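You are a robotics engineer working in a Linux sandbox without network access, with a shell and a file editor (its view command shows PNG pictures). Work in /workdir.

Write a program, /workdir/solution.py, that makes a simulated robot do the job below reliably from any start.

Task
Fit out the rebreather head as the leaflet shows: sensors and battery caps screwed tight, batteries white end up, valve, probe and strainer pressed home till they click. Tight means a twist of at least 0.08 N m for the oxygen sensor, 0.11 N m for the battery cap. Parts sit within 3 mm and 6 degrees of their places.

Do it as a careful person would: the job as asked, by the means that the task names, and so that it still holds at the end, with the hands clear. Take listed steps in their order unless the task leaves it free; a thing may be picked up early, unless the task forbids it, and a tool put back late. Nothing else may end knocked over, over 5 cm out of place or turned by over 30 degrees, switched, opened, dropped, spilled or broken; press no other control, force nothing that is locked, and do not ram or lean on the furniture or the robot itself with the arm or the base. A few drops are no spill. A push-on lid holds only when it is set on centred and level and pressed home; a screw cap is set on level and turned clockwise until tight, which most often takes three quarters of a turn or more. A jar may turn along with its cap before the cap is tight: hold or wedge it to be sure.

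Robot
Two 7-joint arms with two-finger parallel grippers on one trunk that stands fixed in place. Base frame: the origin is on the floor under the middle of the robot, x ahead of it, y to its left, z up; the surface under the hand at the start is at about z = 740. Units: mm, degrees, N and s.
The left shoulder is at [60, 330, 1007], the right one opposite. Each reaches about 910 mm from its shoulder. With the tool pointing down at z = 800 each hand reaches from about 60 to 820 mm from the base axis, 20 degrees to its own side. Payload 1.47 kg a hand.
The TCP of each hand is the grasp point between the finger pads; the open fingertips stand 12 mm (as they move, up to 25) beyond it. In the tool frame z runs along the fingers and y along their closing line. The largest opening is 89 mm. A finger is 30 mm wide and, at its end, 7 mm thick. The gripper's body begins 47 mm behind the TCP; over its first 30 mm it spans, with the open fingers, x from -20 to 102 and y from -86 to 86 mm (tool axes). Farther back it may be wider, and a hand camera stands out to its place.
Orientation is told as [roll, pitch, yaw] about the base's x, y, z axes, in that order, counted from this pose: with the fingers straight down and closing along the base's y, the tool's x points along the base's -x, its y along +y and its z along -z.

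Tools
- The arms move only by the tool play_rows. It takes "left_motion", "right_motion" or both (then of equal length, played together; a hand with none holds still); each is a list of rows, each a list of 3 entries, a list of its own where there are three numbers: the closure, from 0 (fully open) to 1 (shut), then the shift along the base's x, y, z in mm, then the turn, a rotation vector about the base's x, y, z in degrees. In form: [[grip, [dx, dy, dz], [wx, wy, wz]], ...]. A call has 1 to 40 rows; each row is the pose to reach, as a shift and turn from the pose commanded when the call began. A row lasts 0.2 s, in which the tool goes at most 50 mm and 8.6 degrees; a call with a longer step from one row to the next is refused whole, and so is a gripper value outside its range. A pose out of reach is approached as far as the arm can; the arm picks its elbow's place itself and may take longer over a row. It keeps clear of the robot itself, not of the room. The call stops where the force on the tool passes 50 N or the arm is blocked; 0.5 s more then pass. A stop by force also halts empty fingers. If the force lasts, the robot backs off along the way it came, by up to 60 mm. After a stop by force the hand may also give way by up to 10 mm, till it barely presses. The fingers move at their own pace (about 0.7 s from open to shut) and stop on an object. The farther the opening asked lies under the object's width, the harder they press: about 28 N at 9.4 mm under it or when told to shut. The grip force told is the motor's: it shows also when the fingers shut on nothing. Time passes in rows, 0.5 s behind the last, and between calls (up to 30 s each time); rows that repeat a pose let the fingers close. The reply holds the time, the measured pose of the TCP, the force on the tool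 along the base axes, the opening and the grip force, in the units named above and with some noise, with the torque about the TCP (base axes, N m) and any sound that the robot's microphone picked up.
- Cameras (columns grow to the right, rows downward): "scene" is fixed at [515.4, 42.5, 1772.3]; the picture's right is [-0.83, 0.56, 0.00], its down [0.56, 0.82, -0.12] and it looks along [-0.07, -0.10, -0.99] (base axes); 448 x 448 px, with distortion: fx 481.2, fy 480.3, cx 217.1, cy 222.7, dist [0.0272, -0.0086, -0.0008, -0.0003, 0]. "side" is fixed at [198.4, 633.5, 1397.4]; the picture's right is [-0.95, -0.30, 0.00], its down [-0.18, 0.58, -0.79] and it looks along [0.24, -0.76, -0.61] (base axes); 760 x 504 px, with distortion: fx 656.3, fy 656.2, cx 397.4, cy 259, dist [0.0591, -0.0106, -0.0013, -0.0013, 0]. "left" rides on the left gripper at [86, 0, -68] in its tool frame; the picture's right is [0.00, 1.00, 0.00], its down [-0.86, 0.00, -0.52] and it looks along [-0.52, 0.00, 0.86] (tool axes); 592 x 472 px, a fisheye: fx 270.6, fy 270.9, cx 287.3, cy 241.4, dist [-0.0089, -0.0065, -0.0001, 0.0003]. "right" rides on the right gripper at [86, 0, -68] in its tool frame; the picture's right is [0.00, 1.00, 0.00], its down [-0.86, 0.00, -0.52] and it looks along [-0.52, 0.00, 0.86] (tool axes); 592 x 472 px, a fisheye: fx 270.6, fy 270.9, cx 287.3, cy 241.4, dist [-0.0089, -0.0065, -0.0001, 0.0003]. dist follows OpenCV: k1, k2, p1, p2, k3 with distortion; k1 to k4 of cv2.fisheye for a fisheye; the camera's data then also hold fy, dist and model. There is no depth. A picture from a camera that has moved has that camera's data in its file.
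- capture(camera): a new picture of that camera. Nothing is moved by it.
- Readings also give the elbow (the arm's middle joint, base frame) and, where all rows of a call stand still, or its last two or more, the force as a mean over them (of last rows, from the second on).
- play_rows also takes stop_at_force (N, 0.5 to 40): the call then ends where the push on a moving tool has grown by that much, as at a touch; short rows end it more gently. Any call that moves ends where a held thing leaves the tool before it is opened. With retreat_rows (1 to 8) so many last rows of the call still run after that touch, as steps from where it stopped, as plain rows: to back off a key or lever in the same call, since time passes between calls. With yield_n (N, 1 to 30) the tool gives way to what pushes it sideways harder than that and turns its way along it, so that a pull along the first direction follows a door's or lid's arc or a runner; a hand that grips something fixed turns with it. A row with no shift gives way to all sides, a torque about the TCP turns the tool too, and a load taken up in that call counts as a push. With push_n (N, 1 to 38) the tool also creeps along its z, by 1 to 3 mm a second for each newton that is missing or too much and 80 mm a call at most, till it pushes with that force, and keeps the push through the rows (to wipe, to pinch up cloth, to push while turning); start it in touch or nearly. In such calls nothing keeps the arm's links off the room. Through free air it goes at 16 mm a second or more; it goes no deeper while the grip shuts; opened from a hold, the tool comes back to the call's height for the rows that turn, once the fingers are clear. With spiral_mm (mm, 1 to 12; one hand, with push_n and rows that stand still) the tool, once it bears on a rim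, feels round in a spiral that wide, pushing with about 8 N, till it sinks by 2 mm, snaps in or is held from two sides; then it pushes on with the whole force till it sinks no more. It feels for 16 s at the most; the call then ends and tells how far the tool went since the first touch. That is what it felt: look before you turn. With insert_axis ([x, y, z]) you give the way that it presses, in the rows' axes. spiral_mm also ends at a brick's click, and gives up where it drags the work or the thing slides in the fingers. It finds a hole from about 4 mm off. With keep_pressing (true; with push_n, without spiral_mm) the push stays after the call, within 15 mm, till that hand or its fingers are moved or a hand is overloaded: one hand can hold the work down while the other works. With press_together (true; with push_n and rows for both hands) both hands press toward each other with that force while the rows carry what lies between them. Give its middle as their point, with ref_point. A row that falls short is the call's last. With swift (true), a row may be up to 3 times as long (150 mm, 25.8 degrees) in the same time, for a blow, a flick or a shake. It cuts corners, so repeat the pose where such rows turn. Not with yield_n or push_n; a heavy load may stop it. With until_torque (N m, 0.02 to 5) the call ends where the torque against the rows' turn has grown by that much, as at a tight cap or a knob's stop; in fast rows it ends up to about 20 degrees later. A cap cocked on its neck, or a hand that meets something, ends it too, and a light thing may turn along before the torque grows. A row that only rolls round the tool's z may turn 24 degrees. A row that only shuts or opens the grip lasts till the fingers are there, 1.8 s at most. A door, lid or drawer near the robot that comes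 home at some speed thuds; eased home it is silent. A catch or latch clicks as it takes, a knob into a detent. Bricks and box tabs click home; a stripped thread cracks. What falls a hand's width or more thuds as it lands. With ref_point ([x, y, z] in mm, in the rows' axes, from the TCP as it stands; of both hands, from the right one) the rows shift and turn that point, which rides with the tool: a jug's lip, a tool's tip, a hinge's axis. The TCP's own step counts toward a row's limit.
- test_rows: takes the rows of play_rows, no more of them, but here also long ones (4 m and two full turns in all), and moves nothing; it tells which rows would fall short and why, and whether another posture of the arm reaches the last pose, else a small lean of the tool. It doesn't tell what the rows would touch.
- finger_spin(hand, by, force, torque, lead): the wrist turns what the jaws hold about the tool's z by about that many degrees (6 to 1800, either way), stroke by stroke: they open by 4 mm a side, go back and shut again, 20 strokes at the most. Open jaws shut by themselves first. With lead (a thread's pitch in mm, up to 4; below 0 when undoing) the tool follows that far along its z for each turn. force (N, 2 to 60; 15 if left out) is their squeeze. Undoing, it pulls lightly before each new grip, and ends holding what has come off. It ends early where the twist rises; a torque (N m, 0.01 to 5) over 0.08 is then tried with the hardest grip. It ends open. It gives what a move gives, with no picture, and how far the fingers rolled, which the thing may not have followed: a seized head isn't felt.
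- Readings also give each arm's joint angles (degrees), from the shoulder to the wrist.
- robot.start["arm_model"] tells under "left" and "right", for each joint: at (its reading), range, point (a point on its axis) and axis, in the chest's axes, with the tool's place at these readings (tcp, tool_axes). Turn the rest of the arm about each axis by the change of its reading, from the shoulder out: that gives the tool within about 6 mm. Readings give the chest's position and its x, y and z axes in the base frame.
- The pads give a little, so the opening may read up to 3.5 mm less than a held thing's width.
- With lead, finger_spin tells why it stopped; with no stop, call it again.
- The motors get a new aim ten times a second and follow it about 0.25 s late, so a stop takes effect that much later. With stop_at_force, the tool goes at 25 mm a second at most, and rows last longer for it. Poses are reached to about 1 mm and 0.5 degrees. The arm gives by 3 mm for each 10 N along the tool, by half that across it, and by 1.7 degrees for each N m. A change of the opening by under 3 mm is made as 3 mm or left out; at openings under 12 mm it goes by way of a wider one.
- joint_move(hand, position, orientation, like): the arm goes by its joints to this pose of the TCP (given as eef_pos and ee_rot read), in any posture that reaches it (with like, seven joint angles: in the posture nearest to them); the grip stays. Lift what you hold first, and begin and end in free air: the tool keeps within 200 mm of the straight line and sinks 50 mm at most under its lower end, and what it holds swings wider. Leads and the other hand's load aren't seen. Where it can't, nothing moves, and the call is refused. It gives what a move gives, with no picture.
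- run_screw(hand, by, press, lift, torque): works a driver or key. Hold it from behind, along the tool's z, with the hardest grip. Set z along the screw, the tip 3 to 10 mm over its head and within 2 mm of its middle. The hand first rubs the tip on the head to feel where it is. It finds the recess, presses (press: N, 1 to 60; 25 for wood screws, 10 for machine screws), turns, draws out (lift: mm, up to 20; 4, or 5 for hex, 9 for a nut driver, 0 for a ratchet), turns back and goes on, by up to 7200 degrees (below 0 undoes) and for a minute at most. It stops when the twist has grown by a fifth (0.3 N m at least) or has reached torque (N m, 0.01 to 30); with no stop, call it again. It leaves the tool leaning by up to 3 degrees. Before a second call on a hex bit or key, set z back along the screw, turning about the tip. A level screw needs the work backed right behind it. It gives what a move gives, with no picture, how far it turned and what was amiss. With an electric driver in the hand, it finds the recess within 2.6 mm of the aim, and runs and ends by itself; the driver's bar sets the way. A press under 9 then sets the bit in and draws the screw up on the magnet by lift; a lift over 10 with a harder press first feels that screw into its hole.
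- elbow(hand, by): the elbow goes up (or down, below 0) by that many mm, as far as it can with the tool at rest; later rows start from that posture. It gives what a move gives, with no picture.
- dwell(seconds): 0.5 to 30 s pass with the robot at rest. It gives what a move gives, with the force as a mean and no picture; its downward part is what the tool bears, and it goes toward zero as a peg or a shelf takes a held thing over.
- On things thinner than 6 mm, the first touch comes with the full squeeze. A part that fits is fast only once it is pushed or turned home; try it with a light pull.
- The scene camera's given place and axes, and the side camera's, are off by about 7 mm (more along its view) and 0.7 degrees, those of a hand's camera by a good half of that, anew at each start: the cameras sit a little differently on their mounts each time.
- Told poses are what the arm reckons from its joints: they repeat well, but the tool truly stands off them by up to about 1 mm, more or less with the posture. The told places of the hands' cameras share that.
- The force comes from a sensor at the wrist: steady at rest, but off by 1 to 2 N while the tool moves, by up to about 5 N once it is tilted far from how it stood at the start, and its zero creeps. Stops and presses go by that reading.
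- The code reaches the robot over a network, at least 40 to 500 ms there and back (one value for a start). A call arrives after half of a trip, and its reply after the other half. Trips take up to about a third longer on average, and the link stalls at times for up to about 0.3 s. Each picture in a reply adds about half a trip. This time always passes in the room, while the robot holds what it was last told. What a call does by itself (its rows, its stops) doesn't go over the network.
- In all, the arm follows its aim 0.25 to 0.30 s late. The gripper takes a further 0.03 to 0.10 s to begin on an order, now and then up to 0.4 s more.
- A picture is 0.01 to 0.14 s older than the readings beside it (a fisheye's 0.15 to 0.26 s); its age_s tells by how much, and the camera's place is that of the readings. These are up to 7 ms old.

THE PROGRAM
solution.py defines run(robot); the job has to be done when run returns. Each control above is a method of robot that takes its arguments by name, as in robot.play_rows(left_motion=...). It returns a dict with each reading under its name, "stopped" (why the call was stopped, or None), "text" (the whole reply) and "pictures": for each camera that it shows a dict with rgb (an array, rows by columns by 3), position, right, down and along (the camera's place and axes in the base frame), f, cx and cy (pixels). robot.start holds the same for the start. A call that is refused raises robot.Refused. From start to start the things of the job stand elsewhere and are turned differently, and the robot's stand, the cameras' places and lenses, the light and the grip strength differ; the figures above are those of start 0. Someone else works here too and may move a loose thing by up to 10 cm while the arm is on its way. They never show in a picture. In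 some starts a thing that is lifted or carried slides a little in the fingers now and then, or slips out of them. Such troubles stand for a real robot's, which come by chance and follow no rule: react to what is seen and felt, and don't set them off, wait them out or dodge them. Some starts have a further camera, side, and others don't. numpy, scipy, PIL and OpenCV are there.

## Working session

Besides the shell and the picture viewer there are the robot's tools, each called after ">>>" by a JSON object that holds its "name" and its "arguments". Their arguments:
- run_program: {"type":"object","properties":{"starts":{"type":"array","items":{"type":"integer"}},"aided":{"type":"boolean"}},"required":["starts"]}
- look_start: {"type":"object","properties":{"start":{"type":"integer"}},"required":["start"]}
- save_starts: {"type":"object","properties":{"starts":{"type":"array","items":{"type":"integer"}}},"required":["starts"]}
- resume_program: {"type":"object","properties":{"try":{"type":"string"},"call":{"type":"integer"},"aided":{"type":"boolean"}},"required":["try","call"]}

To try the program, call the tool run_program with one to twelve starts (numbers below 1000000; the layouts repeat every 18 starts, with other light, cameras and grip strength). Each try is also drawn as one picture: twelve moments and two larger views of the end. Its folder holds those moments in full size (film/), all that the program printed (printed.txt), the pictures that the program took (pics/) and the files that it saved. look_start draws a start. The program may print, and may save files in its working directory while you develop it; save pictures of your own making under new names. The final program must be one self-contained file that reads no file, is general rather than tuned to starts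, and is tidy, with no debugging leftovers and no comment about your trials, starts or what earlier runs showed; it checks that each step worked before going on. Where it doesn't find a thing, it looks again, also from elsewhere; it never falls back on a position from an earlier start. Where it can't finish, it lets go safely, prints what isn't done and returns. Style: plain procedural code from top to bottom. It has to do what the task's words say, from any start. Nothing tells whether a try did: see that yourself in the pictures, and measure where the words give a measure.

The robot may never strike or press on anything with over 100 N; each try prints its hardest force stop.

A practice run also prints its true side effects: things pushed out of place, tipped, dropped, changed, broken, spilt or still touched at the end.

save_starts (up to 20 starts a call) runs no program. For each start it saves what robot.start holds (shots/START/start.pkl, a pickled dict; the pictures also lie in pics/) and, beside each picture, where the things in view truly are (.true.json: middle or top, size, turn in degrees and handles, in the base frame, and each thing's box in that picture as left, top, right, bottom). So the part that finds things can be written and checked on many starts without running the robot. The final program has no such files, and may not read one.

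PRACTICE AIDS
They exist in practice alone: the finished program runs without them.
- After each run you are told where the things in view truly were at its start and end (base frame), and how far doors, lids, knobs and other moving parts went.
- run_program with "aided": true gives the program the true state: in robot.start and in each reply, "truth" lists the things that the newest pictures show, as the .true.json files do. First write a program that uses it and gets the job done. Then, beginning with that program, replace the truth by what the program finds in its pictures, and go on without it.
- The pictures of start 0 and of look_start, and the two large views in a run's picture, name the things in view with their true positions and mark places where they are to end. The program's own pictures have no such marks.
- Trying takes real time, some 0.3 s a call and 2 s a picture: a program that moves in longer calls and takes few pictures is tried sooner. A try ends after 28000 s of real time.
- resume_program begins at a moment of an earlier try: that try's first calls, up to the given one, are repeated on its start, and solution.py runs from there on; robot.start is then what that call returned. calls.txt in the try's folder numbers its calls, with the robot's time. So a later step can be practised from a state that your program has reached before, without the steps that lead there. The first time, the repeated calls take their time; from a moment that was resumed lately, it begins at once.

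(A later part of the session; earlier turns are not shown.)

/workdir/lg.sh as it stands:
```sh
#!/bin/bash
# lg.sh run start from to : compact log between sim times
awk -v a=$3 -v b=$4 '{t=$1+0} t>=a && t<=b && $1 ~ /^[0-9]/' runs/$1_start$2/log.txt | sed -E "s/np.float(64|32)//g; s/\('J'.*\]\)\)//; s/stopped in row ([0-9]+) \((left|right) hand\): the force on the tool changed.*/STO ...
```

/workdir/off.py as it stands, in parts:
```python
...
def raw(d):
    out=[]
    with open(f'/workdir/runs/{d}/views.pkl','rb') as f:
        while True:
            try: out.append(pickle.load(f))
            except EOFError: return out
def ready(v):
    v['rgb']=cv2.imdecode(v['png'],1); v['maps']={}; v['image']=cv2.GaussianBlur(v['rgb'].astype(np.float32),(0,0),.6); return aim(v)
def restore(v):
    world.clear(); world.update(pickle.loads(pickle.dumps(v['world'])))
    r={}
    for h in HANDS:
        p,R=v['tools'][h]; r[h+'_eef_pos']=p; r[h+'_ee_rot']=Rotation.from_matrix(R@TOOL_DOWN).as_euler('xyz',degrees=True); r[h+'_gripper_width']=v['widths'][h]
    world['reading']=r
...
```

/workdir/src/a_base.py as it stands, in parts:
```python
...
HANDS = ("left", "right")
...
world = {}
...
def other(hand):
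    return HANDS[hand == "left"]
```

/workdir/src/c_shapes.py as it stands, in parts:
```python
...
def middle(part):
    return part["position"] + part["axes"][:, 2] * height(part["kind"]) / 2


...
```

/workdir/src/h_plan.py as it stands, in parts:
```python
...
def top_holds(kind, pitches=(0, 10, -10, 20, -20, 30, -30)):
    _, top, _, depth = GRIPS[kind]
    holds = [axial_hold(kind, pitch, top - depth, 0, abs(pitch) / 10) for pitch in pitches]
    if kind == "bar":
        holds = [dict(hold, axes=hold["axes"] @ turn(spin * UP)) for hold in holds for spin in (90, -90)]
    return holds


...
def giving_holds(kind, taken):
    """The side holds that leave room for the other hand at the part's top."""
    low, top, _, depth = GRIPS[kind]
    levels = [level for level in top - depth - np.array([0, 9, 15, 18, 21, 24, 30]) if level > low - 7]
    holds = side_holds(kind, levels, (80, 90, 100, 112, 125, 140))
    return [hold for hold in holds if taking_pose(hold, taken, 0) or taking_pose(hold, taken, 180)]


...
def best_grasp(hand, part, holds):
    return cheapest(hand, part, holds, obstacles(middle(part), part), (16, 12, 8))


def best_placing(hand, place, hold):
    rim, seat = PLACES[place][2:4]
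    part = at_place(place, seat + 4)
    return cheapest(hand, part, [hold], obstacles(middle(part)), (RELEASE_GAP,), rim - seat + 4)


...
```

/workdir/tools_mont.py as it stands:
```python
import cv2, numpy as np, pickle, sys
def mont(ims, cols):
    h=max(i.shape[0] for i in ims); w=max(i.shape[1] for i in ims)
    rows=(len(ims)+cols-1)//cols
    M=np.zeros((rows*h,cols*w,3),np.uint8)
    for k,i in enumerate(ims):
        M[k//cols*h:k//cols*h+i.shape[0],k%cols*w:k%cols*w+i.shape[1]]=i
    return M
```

```bash
cd /workdir && awk '/fill \[.valve/{f=1} f{print; n++} n>45{exit}' runs/017_start35/log.txt | sed -E "s/np.float(64|32)//g; s/ +/ /g; s/\('J'.*\]\)\)//" | cut -c1-230
```

```text
 587.5 > fill ['valve']
 587.5 < plan cpu 0.7 ((9.9), ('right', array([ 522.1, -343. , 763.3]), 'hold p[-13. 0. 60.6] pitch 20.0 roll 0.0 e-1.00'))
 587.5 > pick ['right']
 592.9 . play_r l 17 {'swift': True} [369.5, 500.1, 997.1] [0.1, 0.2, -151.3] F [0.0, 0.0, -0.2] w 31.6  
 595.7 . play_r r 10 {'swift': True} [522.3, -343.4, 885.7] [0.0, -0.1, -152.4] F [-0.2, 0.2, -0.5] w 42.3  
 595.7 look r #54
 599.6 . play_r r 14 {'swift': True} [515.9, -332.0, 822.9] [0.0, 0.6, 117.3] F [-0.2, 0.3, -0.4] w 42.8  
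 599.6 look r #55
 599.6 < inspect cpu 0.6 valve c[ 522.6 -342.5 763.2] a[0.45, -0.89, 0.0] e0.77 c0.91 err [ 0.6 -0.5 0.2] tilt 90.0/91
 603.7 . play_r r 12 {'swift': True} [517.2, -332.0, 823.1] [0.1, 0.0, 116.8] F [-0.1, 0.3, -0.4] w 42.3  
 603.7 grasp hold p[-14. 0. 14.9] pitch 90.0 roll 0.0 e-1.00 lean 0
 603.7 > close_on ['right']
 606.6 . play_r r 11 {'stop_at_force': 5} [517.2, -331.4, 778.4] [0.1, 0.0, 116.8] F [0.0, 0.1, -0.7] w 42.3 
 608.0 . play_r r 1 [517.1, -331.3, 778.3] [0.1, -0.1, 116.8] F [0.0, 0.3, -0.3] w 24.5 
 609.4 . play_r r 3 [517.5, -331.5, 803.0] [0.1, -0.1, 116.8] F [0.1, 0.3, -1.3] w 24.5 foot 47.9 
 609.4 > hand_over ['right']
 611.0 . play_r r 19 {'swift': True} [517.8, -331.3, 890.9] [0.0, 0.0, 116.8] F [-0.5, 0.2, -0.6] w 0.0  stopped in row 4 (right hand): the held thing left the tool; the commanded pose is now the 
 611.0 ! hand_over the valve slipped out of the right hand
 611.0 ! fill the valve slipped out of the right hand
 611.0 > survey ['valve']
 613.0 . play_r l 6 {'swift': True} [369.6, 500.3, 997.1] [0.1, 0.2, -151.3] F [0.2, 0.1, -0.1] w 88.7  
 615.7 . play_r r 10 {'swift': True} [369.8, -500.4, 997.1] [0.0, -0.1, 151.2] F [0.0, 0.5, -0.6] w 88.7  
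 619.4 . play_r l 14 {'swift': True} [565.7, 81.6, 975.1] [-0.2, 12.1, 154.2] F [0.2, 0.0, -0.2] w 88.7  
 619.4 . play_r r 14 {'swift': True} [562.1, -224.2, 974.1] [-0.2, 12.0, -168.0] F [-0.3, 0.4, -0.4] w 88.7  
 619.4 look l #56
 619.4 look r #57
 622.6 . play_r l 9 {'swift': True} [734.9, 108.2, 965.4] [0.2, 20.2, 161.7] F [-0.1, 0.1, -0.1] w 88.7  
 622.6 . play_r r 9 {'swift': True} [722.5, -257.2, 973.0] [-0.1, 13.0, -173.6] F [-0.1, 0.5, -0.6] w 88.7  
 622.6 look l #58
 622.6 look r #59
 625.9 . play_r l 9 {'swift': True} [629.7, 267.2, 975.0] [0.2, 11.9, 173.6] F [0.0, 0.0, -0.2] w 88.7  
 625.9 . play_r r 9 {'swift': True} [630.9, -409.4, 974.3] [0.0, 12.2, 171.8] F [-0.2, 0.3, -0.5] w 88.7  
 625.9 look l #60
 625.9 look r #61
 625.9 < fit_head cpu 0.2 ((0.94), 'head [680.6 -79.9 739.9 0.1] true ')
 625.9 < seen_in_place cpu 0.4 ('valve', np.False_)
 625.9 < find_loose_parts cpu 10.2 
 sleeve c[ 680.8 -214.2 769. ] a[-0.0, 0.0, 1.0] e0.94 c0.54 err [-0.2 -0.2 0. ] tilt 0.1/0
 cap c[ 485.9 -148.6 757.3] a[1.0, 0.04, -0.07] e0.94 c0.89 err [ 0.9 -0.6 0.3] tilt 94.1/90
 cap c[ 727.2 -302.7 765.6] a[0.02, -0.03, 1.0] e0.85 c0.84 err [0.2 0.3 0.6] tilt 2.0/0
 probe c[ 598.6 -298.6 758.9] a[0.25, -0.97, -0.02] e0.80 c0.79 err [-0.4 -0.6 0.9] tilt 91.1/90
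 strainer c[547. -97.2 760.2] a[-0.03, 0.01, 1.0] e0.96 c0.96 err [-0. -0.2 1.2] tilt 2.0/0
 battery c[ 770.8 -204.8 783.5] a[-0.0, 0.0, 1.0] e0.89 c0.92 err [-0.2 0.2 0.5] tilt 0.1/0
 battery c[ 637. -322.3 783.6] a[0.0, 0.01, 1.0] e0.91 c0.89 err [-0. -0.3 0.6] tilt 0.7/0
 tube c[756.7 187.6 791.1] a[0.0, -0.01, 1.0] e0.83 c0.85 err [-0.3 0.6 0.1] tilt 0.5/0
 640.0 . play_r l 9 {'swift': True} [516.6, 102.2, 915.5] [0.0, 12.1, 153.4] F [0.0, -0.1, -0.1] w 88.7  
```

```bash
cd /workdir && ./lg.sh 017 27 781 816 300 | head -60; sed -n '482,521p' runs/017_start27/log.txt | grep "J'" | sed -E "s/np.float(64|32)//g; s/ +/ /g" | cut -c1-330 | tail -8
```

```text
 781.7 . l 20 {swift: True} [441.0, -278.2, 898.9] [-3.2, -1.8, 6.0] F [-0.5, -0.2, 0.4] w 49.1 
 781.7 look l #78
 784.6 . l 11 {swift: True} [440.9, -278.7, 898.8] [-1.7, 3.2, 95.6] F [-0.2, -0.2, 0.3] w 49.1 
 784.6 look l #79
 788.2 . l 17 {swift: True} [385.6, -284.0, 904.7] [-12.4, 52.7, 169.6] F [-0.7, -0.5, 2.3] w 49.1 [left hand out of reach, approached as far as the arm can: row 10 (row 10: the arm would meet the other arm; sh]
 788.2 > reset_posture [left]
 789.0 . l 1 [385.8, -284.0, 904.8] [-12.5, 52.7, 169.6] F [-0.6, -0.6, 2.3] w 49.1 
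 790.0 . l 2 [385.9, -283.6, 949.3] [-12.5, 52.6, 169.6] F [-0.6, -0.5, 2.0] w 49.1 
 791.0 . elbow l 0 {by: 150} [385.7, -284.0, 950.0] [-12.5, 52.7, 169.6] F [-0.6, -0.7, 2.1] w 49.1 [left hand out of reach, approached as far as the arm can: row 1]
 792.0 . l 9 {swift: True} [383.9, -284.2, 936.1] [-9.3, 54.7, 173.6] F [-0.7, -0.4, 2.4] w 49.1 [left hand out of reach, approached as far as the arm can: row 2 (row 2: the arm would meet the other arm; shor]
 792.0 ! inspect the left hand did not get where it was sent
 792.0 ! pick the left hand did not get where it was sent
 792.0 ! fill the left hand did not get where it was sent
 792.0 > survey [left cap]
 797.0 . l 20 {swift: True} [370.4, 500.1, 997.1] [0.0, 0.1, -151.3] F [-0.5, -0.5, 0.3] w 88.8 
 798.9 . r 6 {swift: True} [369.9, -499.8, 996.9] [0.1, 0.1, 151.4] F [0.5, -0.3, 0.0] w 88.8 
 802.3 . l 14 {swift: True} [516.4, 83.6, 975.5] [-0.4, 12.1, 151.6] F [-0.4, -0.4, 0.9] w 88.8 
 802.3 . r 14 {swift: True} [511.5, -226.0, 974.8] [-0.1, 11.9, -167.3] F [0.6, 0.0, 0.3] w 88.8 
 802.3 > reset_posture [left]
 803.1 . l 1 [516.6, 83.6, 975.6] [-0.4, 12.1, 151.7] F [-0.4, -0.4, 1.0] w 88.8 
 804.2 . l 2 [516.3, 83.7, 1021.0] [-0.4, 12.2, 151.7] F [-0.4, -0.3, 1.2] w 88.8 
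 806.8 . joint_ l 0 {position: [516.7536662282448, 84.10679965181959, 1020.3964648499456], orientation: [1.5521106845541961e-12, 11.999999999999991, 151.7036382833582], like: [28.2841074617724, 20.0, 0.0, 80.0, 0.0, 80.0, -0.0131689539108792]} [516.5, 83.8, 1020.5] [-0.2, 12.0, 151.8] F [-0.1, -0.4,
 808.8 . l 6 {swift: True} [517.2, 84.1, 975.1] [0.1, 12.0, 151.8] F [-0.4, -0.4, 0.9] w 88.8 
 808.8 look l #80
 808.8 look r #81
 811.3 . l 8 {swift: True} [672.2, 114.6, 975.4] [0.2, 12.0, 160.5] F [-0.3, -0.4, 0.8] w 88.8 
 811.3 . r 8 {swift: True} [669.3, -259.3, 974.5] [0.0, 12.1, -173.4] F [0.7, 0.3, 0.2] w 88.8 
 811.3 look l #82
 811.3 look r #83
 814.0 . l 9 {swift: True} [578.5, 268.5, 975.5] [0.0, 12.0, 173.0] F [-0.3, -0.3, 0.7] w 88.8 
 814.0 . r 9 {swift: True} [580.3, -409.8, 974.7] [0.0, 12.0, 171.5] F [0.5, -0.2, -0.2] w 88.8 
 814.0 look l #84
 814.0 look r #85
 814.0 < fit_head ((0.88), head [629.6 -80.2 739.8 -0.1] true )
 814.0 < seen_in_place (left cap, np.False_)
 814.0 < find_loose_parts 
 814.0 > fill [left cap]
 814.0 < plan ((5.2), (left, array([ 440.2, -279.5, 757.2]), hold p[ 0. 0. 40.5] pitch 0.0 roll 0.0 e-1.00))
 814.0 > pick [left]
 802.3 . play_r l 14 {'swift': True} [516.4, 83.6, 975.5] [-0.4, 12.1, 151.6] F [-0.4, -0.4, 0.9] w 88.8 ('J', [125, -27, -87, 117, -35, 57, 25], array([438., 0., 54.])) 
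 802.3 . play_r r 14 {'swift': True} [511.5, -226.0, 974.8] [-0.1, 11.9, -167.3] F [0.6, 0.0, 0.3] w 88.8 ('J', [-10, -10, 22, 130, 6, 48, -4], array([390., -0., 54.])) 
 806.8 . joint_ l 0 {'position': [516.7536662282448, 84.10679965181959, 1020.3964648499456], 'orientation': [1.5521106845541961e-12, 11.999999999999991, 151.7036382833582], 'like': [28.2841074617724, 20.0, 0.0, 80.0, 0.0, 80.0, -0.0131689539108792]} [516.5, 83.8, 1020.5] [-0.2, 12.0, 151.8] F [-0.1, -0.4, 0.8] w 88.8 ('J', [35, 
 808.8 . play_r l 6 {'swift': True} [517.2, 84.1, 975.1] [0.1, 12.0, 151.8] F [-0.4, -0.4, 0.9] w 88.8 ('J', [35, 1, -7, 118, 0, 49, 0], array([439., -0., 54.])) 
 811.3 . play_r l 8 {'swift': True} [672.2, 114.6, 975.4] [0.2, 12.0, 160.5] F [-0.3, -0.4, 0.8] w 88.8 ('J', [27, 26, -10, 84, 5, 58, -3], array([558., -0., 60.])) 
 811.3 . play_r r 8 {'swift': True} [669.3, -259.3, 974.5] [0.0, 12.1, -173.4] F [0.7, 0.3, 0.2] w 88.8 ('J', [-10, 20, 19, 95, -8, 54, 5], array([524., -0., 57.])) 
 814.0 . play_r l 9 {'swift': True} [578.5, 268.5, 975.5] [0.0, 12.0, 173.0] F [-0.3, -0.3, 0.7] w 88.8 ('J', [22, 1, -16, 118, 0, 49, -1], array([442., -0., 54.])) 
 814.0 . play_r r 9 {'swift': True} [580.3, -409.8, 974.7] [0.0, 12.0, 171.5] F [0.5, -0.2, -0.2] w 88.8 ('J', [-20, 2, 12, 117, -1, 49, 0], array([445., 0., 54.])) 
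```

```bash
cd /workdir && cat > u24.py <<'E'
exec(open('/workdir/off.py').read())
V=raw('017_start53'); restore(V[2])
ims=[ready(V[i])['rgb'][:,:,::-1] for i in (0,1,2,5)]
cv2.imwrite('v/u24.png',mont(ims,2))
E
python3 u24.py
```

```text
(no output)
```

View /workdir/v/u24.png

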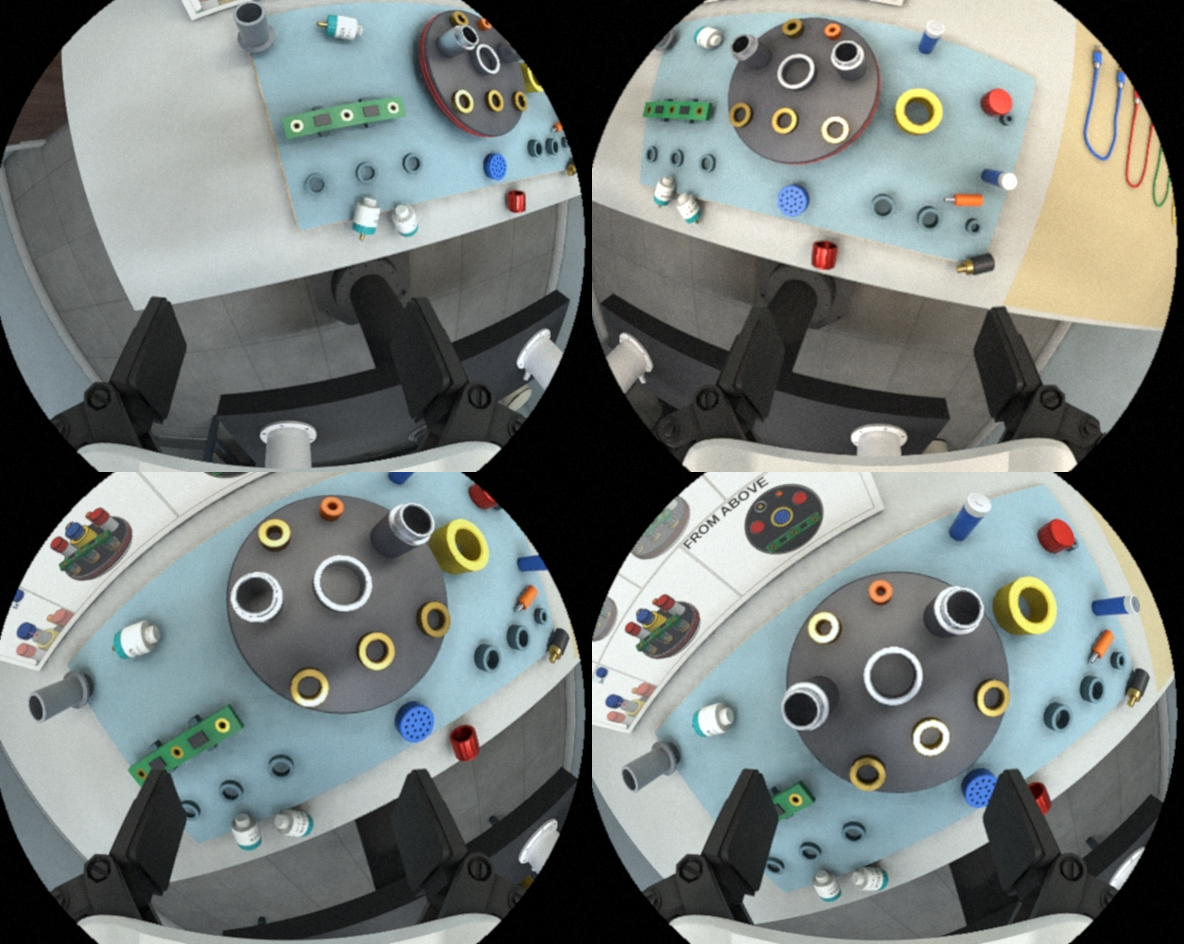

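View /workdir/runs/017_start35/film.png

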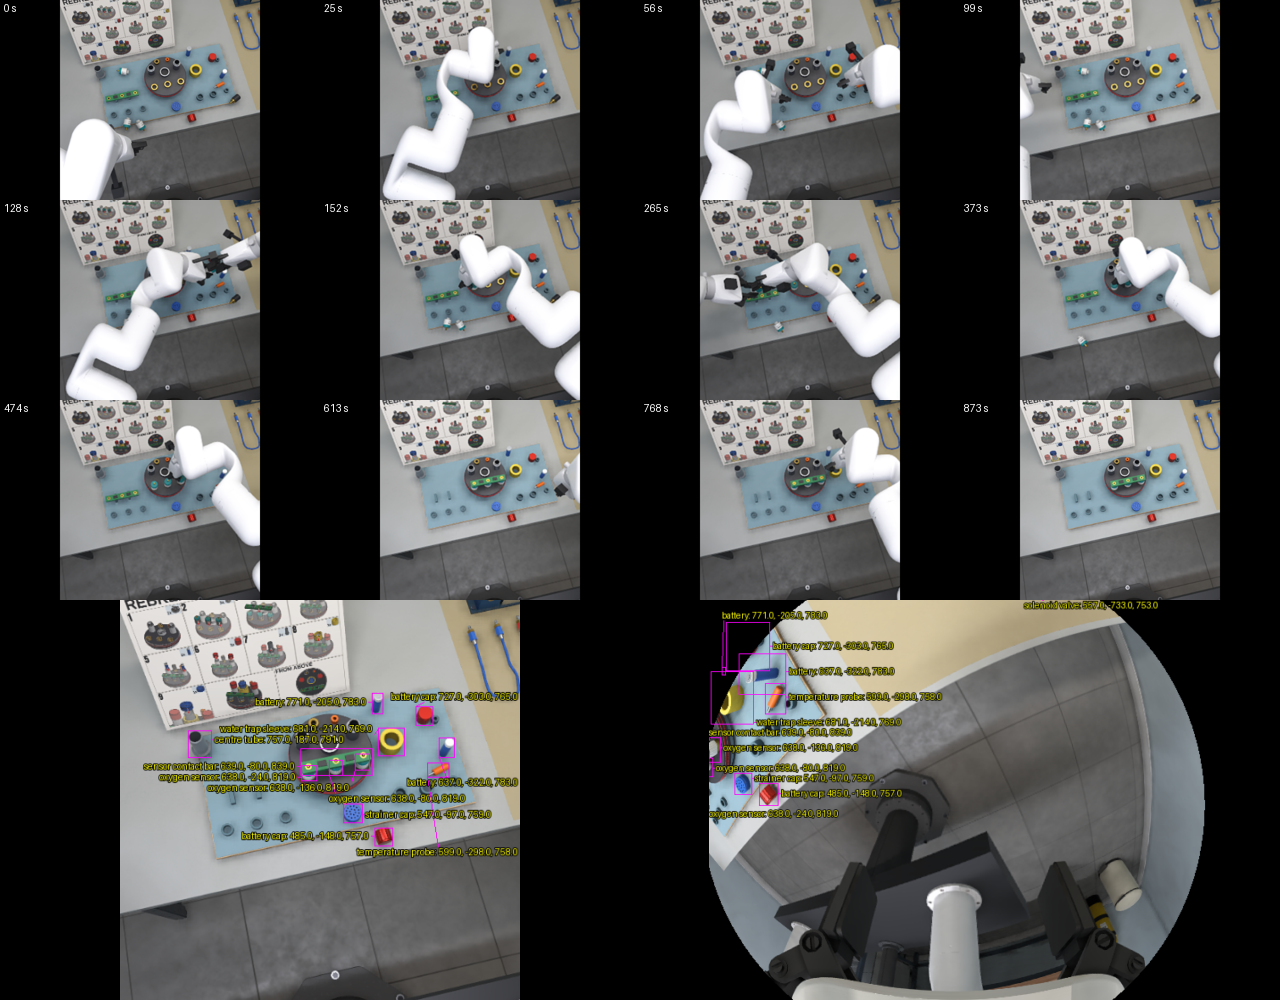

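```bash
cd /workdir && cat > u25.py <<'E'
exec(open('/workdir/off.py').read())
V=raw('017_start27'); restore(V[78])
for p in world['loose']: print(p['kind'],middle(p),p['axes'][:,2].round(2).tolist())
caps=[p for p in world['loose'] if p['kind']=='cap']
for hand in HANDS:
    holds=[dict(h,cost=best_placing(hand,'left cap',h)[0]) for h in top_holds('cap')]
    holds=sorted([h for h in holds if h['cost']<np.inf],key=lambda h:h['cost'])
    for t in holds[:4]:
        G=giving_holds('cap',t)
        print(hand,'taken pitch',np.degrees(np.arctan2(t['axes'][0,2],-t['axes'][2,2])).round(),round(t['cost'],1),len(G),[round(float(best_grasp(other(hand),c,G)[0]),1) for c in caps], sorted({round(np.degrees(np.arctan2(g['axes'][0,2],-g['axes'][2,2]))) for g in G}))
G=giving_holds('cap',top_holds('cap')[0])
for g in G: print(g['position'],round(np.degrees(np.arctan2(g['axes'][0,2],-g['axes'][2,2]))),round(g['cost'],1),end=' | ')
V=raw('017_start35'); restore(V[-1]); print([ (i,v['hand'],v['tool'][0].round().tolist()) for i,v in enumerate(V)][56:70])
ims=[ready(V[i])['rgb'][:,:,::-1] for i in (60,61,65,67)]
ims+=[cv2.resize(cv2.imread(f),(592,472)) for f in sorted(glob.glob('shots/*/pics/*side.png')+glob.glob('shots/*/*side.png'))[:2]]
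cv2.imwrite('v/u25.png',mont(ims,2))
E
python3 u25.py
```

```text
sleeve [654.1 102.5 769. ] [-0.0, 0.0, 1.0]
cap [ 546.5 -383.   756.2] [0.01, -1.0, 0.0]
cap [ 440.8 -278.2  756.3] [-0.99, -0.1, 0.0]
strainer [459.   25.3 757. ] [-0.51, -0.01, 0.86]
tube [706.6 181.3 791.1] [-0.0, -0.01, 1.0]
left taken pitch 10.0 1.1 61 [inf, inf] [-140, -125, -112, -100, -90, 90, 100, 112, 125, 140]
left taken pitch -10.0 1.5 61 [inf, inf] [-140, -125, -112, -100, -90, 90, 100, 112, 125, 140]
left taken pitch 0.0 1.6 80 [7.6, 7.8] [-140, -125, -112, -100, -90, 90, 100, 112, 125, 140]
left taken pitch 20.0 2.6 53 [inf, inf] [-140, -125, -112, -100, -90, 90, 100, 112, 125, 140]
right taken pitch 0.0 0.0 80 [inf, inf] [-140, -125, -112, -100, -90, 90, 100, 112, 125, 140]
right taken pitch 10.0 1.1 61 [inf, inf] [-140, -125, -112, -100, -90, 90, 100, 112, 125, 140]
right taken pitch -10.0 1.3 61 [inf, inf] [-140, -125, -112, -100, -90, 90, 100, 112, 125, 140]
right taken pitch 20.0 2.6 53 [inf, inf] [-140, -125, -112, -100, -90, 90, 100, 112, 125, 140]
[ 5.7  0.  18. ] -125 2.8 | [-5.7  0.  18. ] 125 3.1 | [ 5.7  0.  15.5] -125 1.8 | [-5.7  0.  15.5] 125 2.1 | [ 5.7  0.  13. ] -125 1.7 | [-5.7  0.  13. ] 125 2.0 | [ 5.7  0.  10.5] -125 1.6 | [-5.7  0.  10.5] 125 1.9 | [ 4.5  0.  16.6] -140 2.7 | [-4.5  0.  16.6] 140 3.0 | [ 4.5  0.  14.1] -140 2.2 | [-4.5  0.  14.1] 140 2.5 | [ 4.5  0.  11.6] -140 2.1 | [-4.5  0.  11.6] 140 2.4 | [4.5 0.  9.1] -140 2.0 | [-4.5  0.   9.1] 140 2.2 | [ 1.   0.  19.3] -100 2.9 | [-1.   0.  19.3] 100 3.2 | [ 1.   0.  16.8] -100 1.7 | [-1.   0.  16.8] 100 2.0 | [ 1.   0.  14.3] -100 1.6 | [-1.   0.  14.3] 100 1.8 | [ 0.9  0.  19.1] -112 3.3 | [-0.9  0.  19.1] 112 3.6 | [ 0.9  0.  16.6] -112 2.0 | [-0.9  0.  16.6] 112 2.3 | [ 0.9  0.  14.1] -112 1.8 | [-0.9  0.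  14.1] 112 2.2 | [ 0.8  0.  18.9] -125 3.7 | [-0.8  0.  18.9] 125 4.0 | [ 0.8  0.  16.4] -125 2.3 | [-0.8  0.  16.4] 125 2.6 | [ 0.8  0.  13.9] -125 2.2 | [-0.8  0.  13.9] 125 2.5 | [ 0.6  0.  18.7] -140 4.2 | [-0.6  0.  18.7] 140 4.5 | [ 0.6  0.  16.2] -140 2.8 | [-0.6  0.  16.2] 140 3.1 | [ 0.6  0.  13.7] -140 2.6 | [-0.6  0.  13.7] 140 2.8 | [-2.   0.  19.5] -90 2.8 | [ 2.   0.  19.5] 90 3.1 | [-2.  0. 17.] -90 1.7 | [ 2.  0. 17.] 90 2.0 | [-2.   0.  14.5] -90 1.6 | [-2.   0.  19.8] -100 3.4 | [ 2.   0.  19.8] 100 3.7 | [-2.   0.  17.3] -100 2.1 | [ 2.   0.  17.3] 100 2.4 | [-2.   0.  14.8] -100 1.8 | [ 2.   0.  14.8] 100 2.2 | [-1.9  0.  17.7] -112 2.8 | [ 1.9  0.  17.7] 112 3.1 | [-1.9  0.  15.2] -112 2.2 | [ 1.9  0.  15.2] 112 2.4 | [-1.6  0.  18.1] -125 3.5 | [ 1.6  0.  18.1] 125 3.8 | [-1.6  0.  15.6] -125 2.5 | [ 1.6  0.  15.6] 125 2.8 | [-1.3  0.  18.5] -140 4.3 | [ 1.3  0.  18.5] 140 4.6 | [-1.3  0.  16. ] -140 2.9 | [ 1.3  0.  16. ] 140 3.2 | [-5.   0.  19.5] -90 3.1 | [ 5.   0.  19.5] 90 3.4 | [-5.  0. 17.] -90 2.0 | [ 5.  0. 17.] 90 2.3 | [-5.   0.  14.5] -90 1.9 | [-4.9  0.  17.8] -100 2.6 | [ 4.9  0.  17.8] 100 2.9 | [-4.9  0.  15.3] -100 2.2 | [ 4.9  0.  15.3] 100 2.4 | [-4.6  0.  18.9] -112 3.6 | [ 4.6  0.  18.9] 112 3.9 | [-4.6  0.  16.4] -112 2.4 | [ 4.6  0.  16.4] 112 2.8 | [-4.1  0.  17.3] -125 3.3 | [ 4.1  0.  17.3] 125 3.6 | [-3.2  0.  18.3] -140 4.3 | [ 3.2  0.  18.3] 140 4.6 | [(56, 'left', [566.0, 82.0, 975.0]), (57, 'right', [562.0, -224.0, 974.0]), (58, 'left', [735.0, 108.0, 965.0]), (59, 'right', [722.0, -257.0, 973.0]), (60, 'left', [630.0, 267.0, 975.0]), (61, 'right', [631.0, -409.0, 974.0]), (62, 'left', [517.0, 102.0, 916.0]), (63, 'right', [511.0, -243.0, 914.0]), (64, 'left', [530.0, 252.0, 915.0]), (65, 'right', [531.0, -391.0, 914.0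]), (66, 'left', [770.0, 257.0, 907.0]), (67, 'right', [771.0, -404.0, 906.0]), (68, 'left', [655.0, 69.0, 915.0]), (69, 'right', [652.0, -213.0, 914.0])]
```

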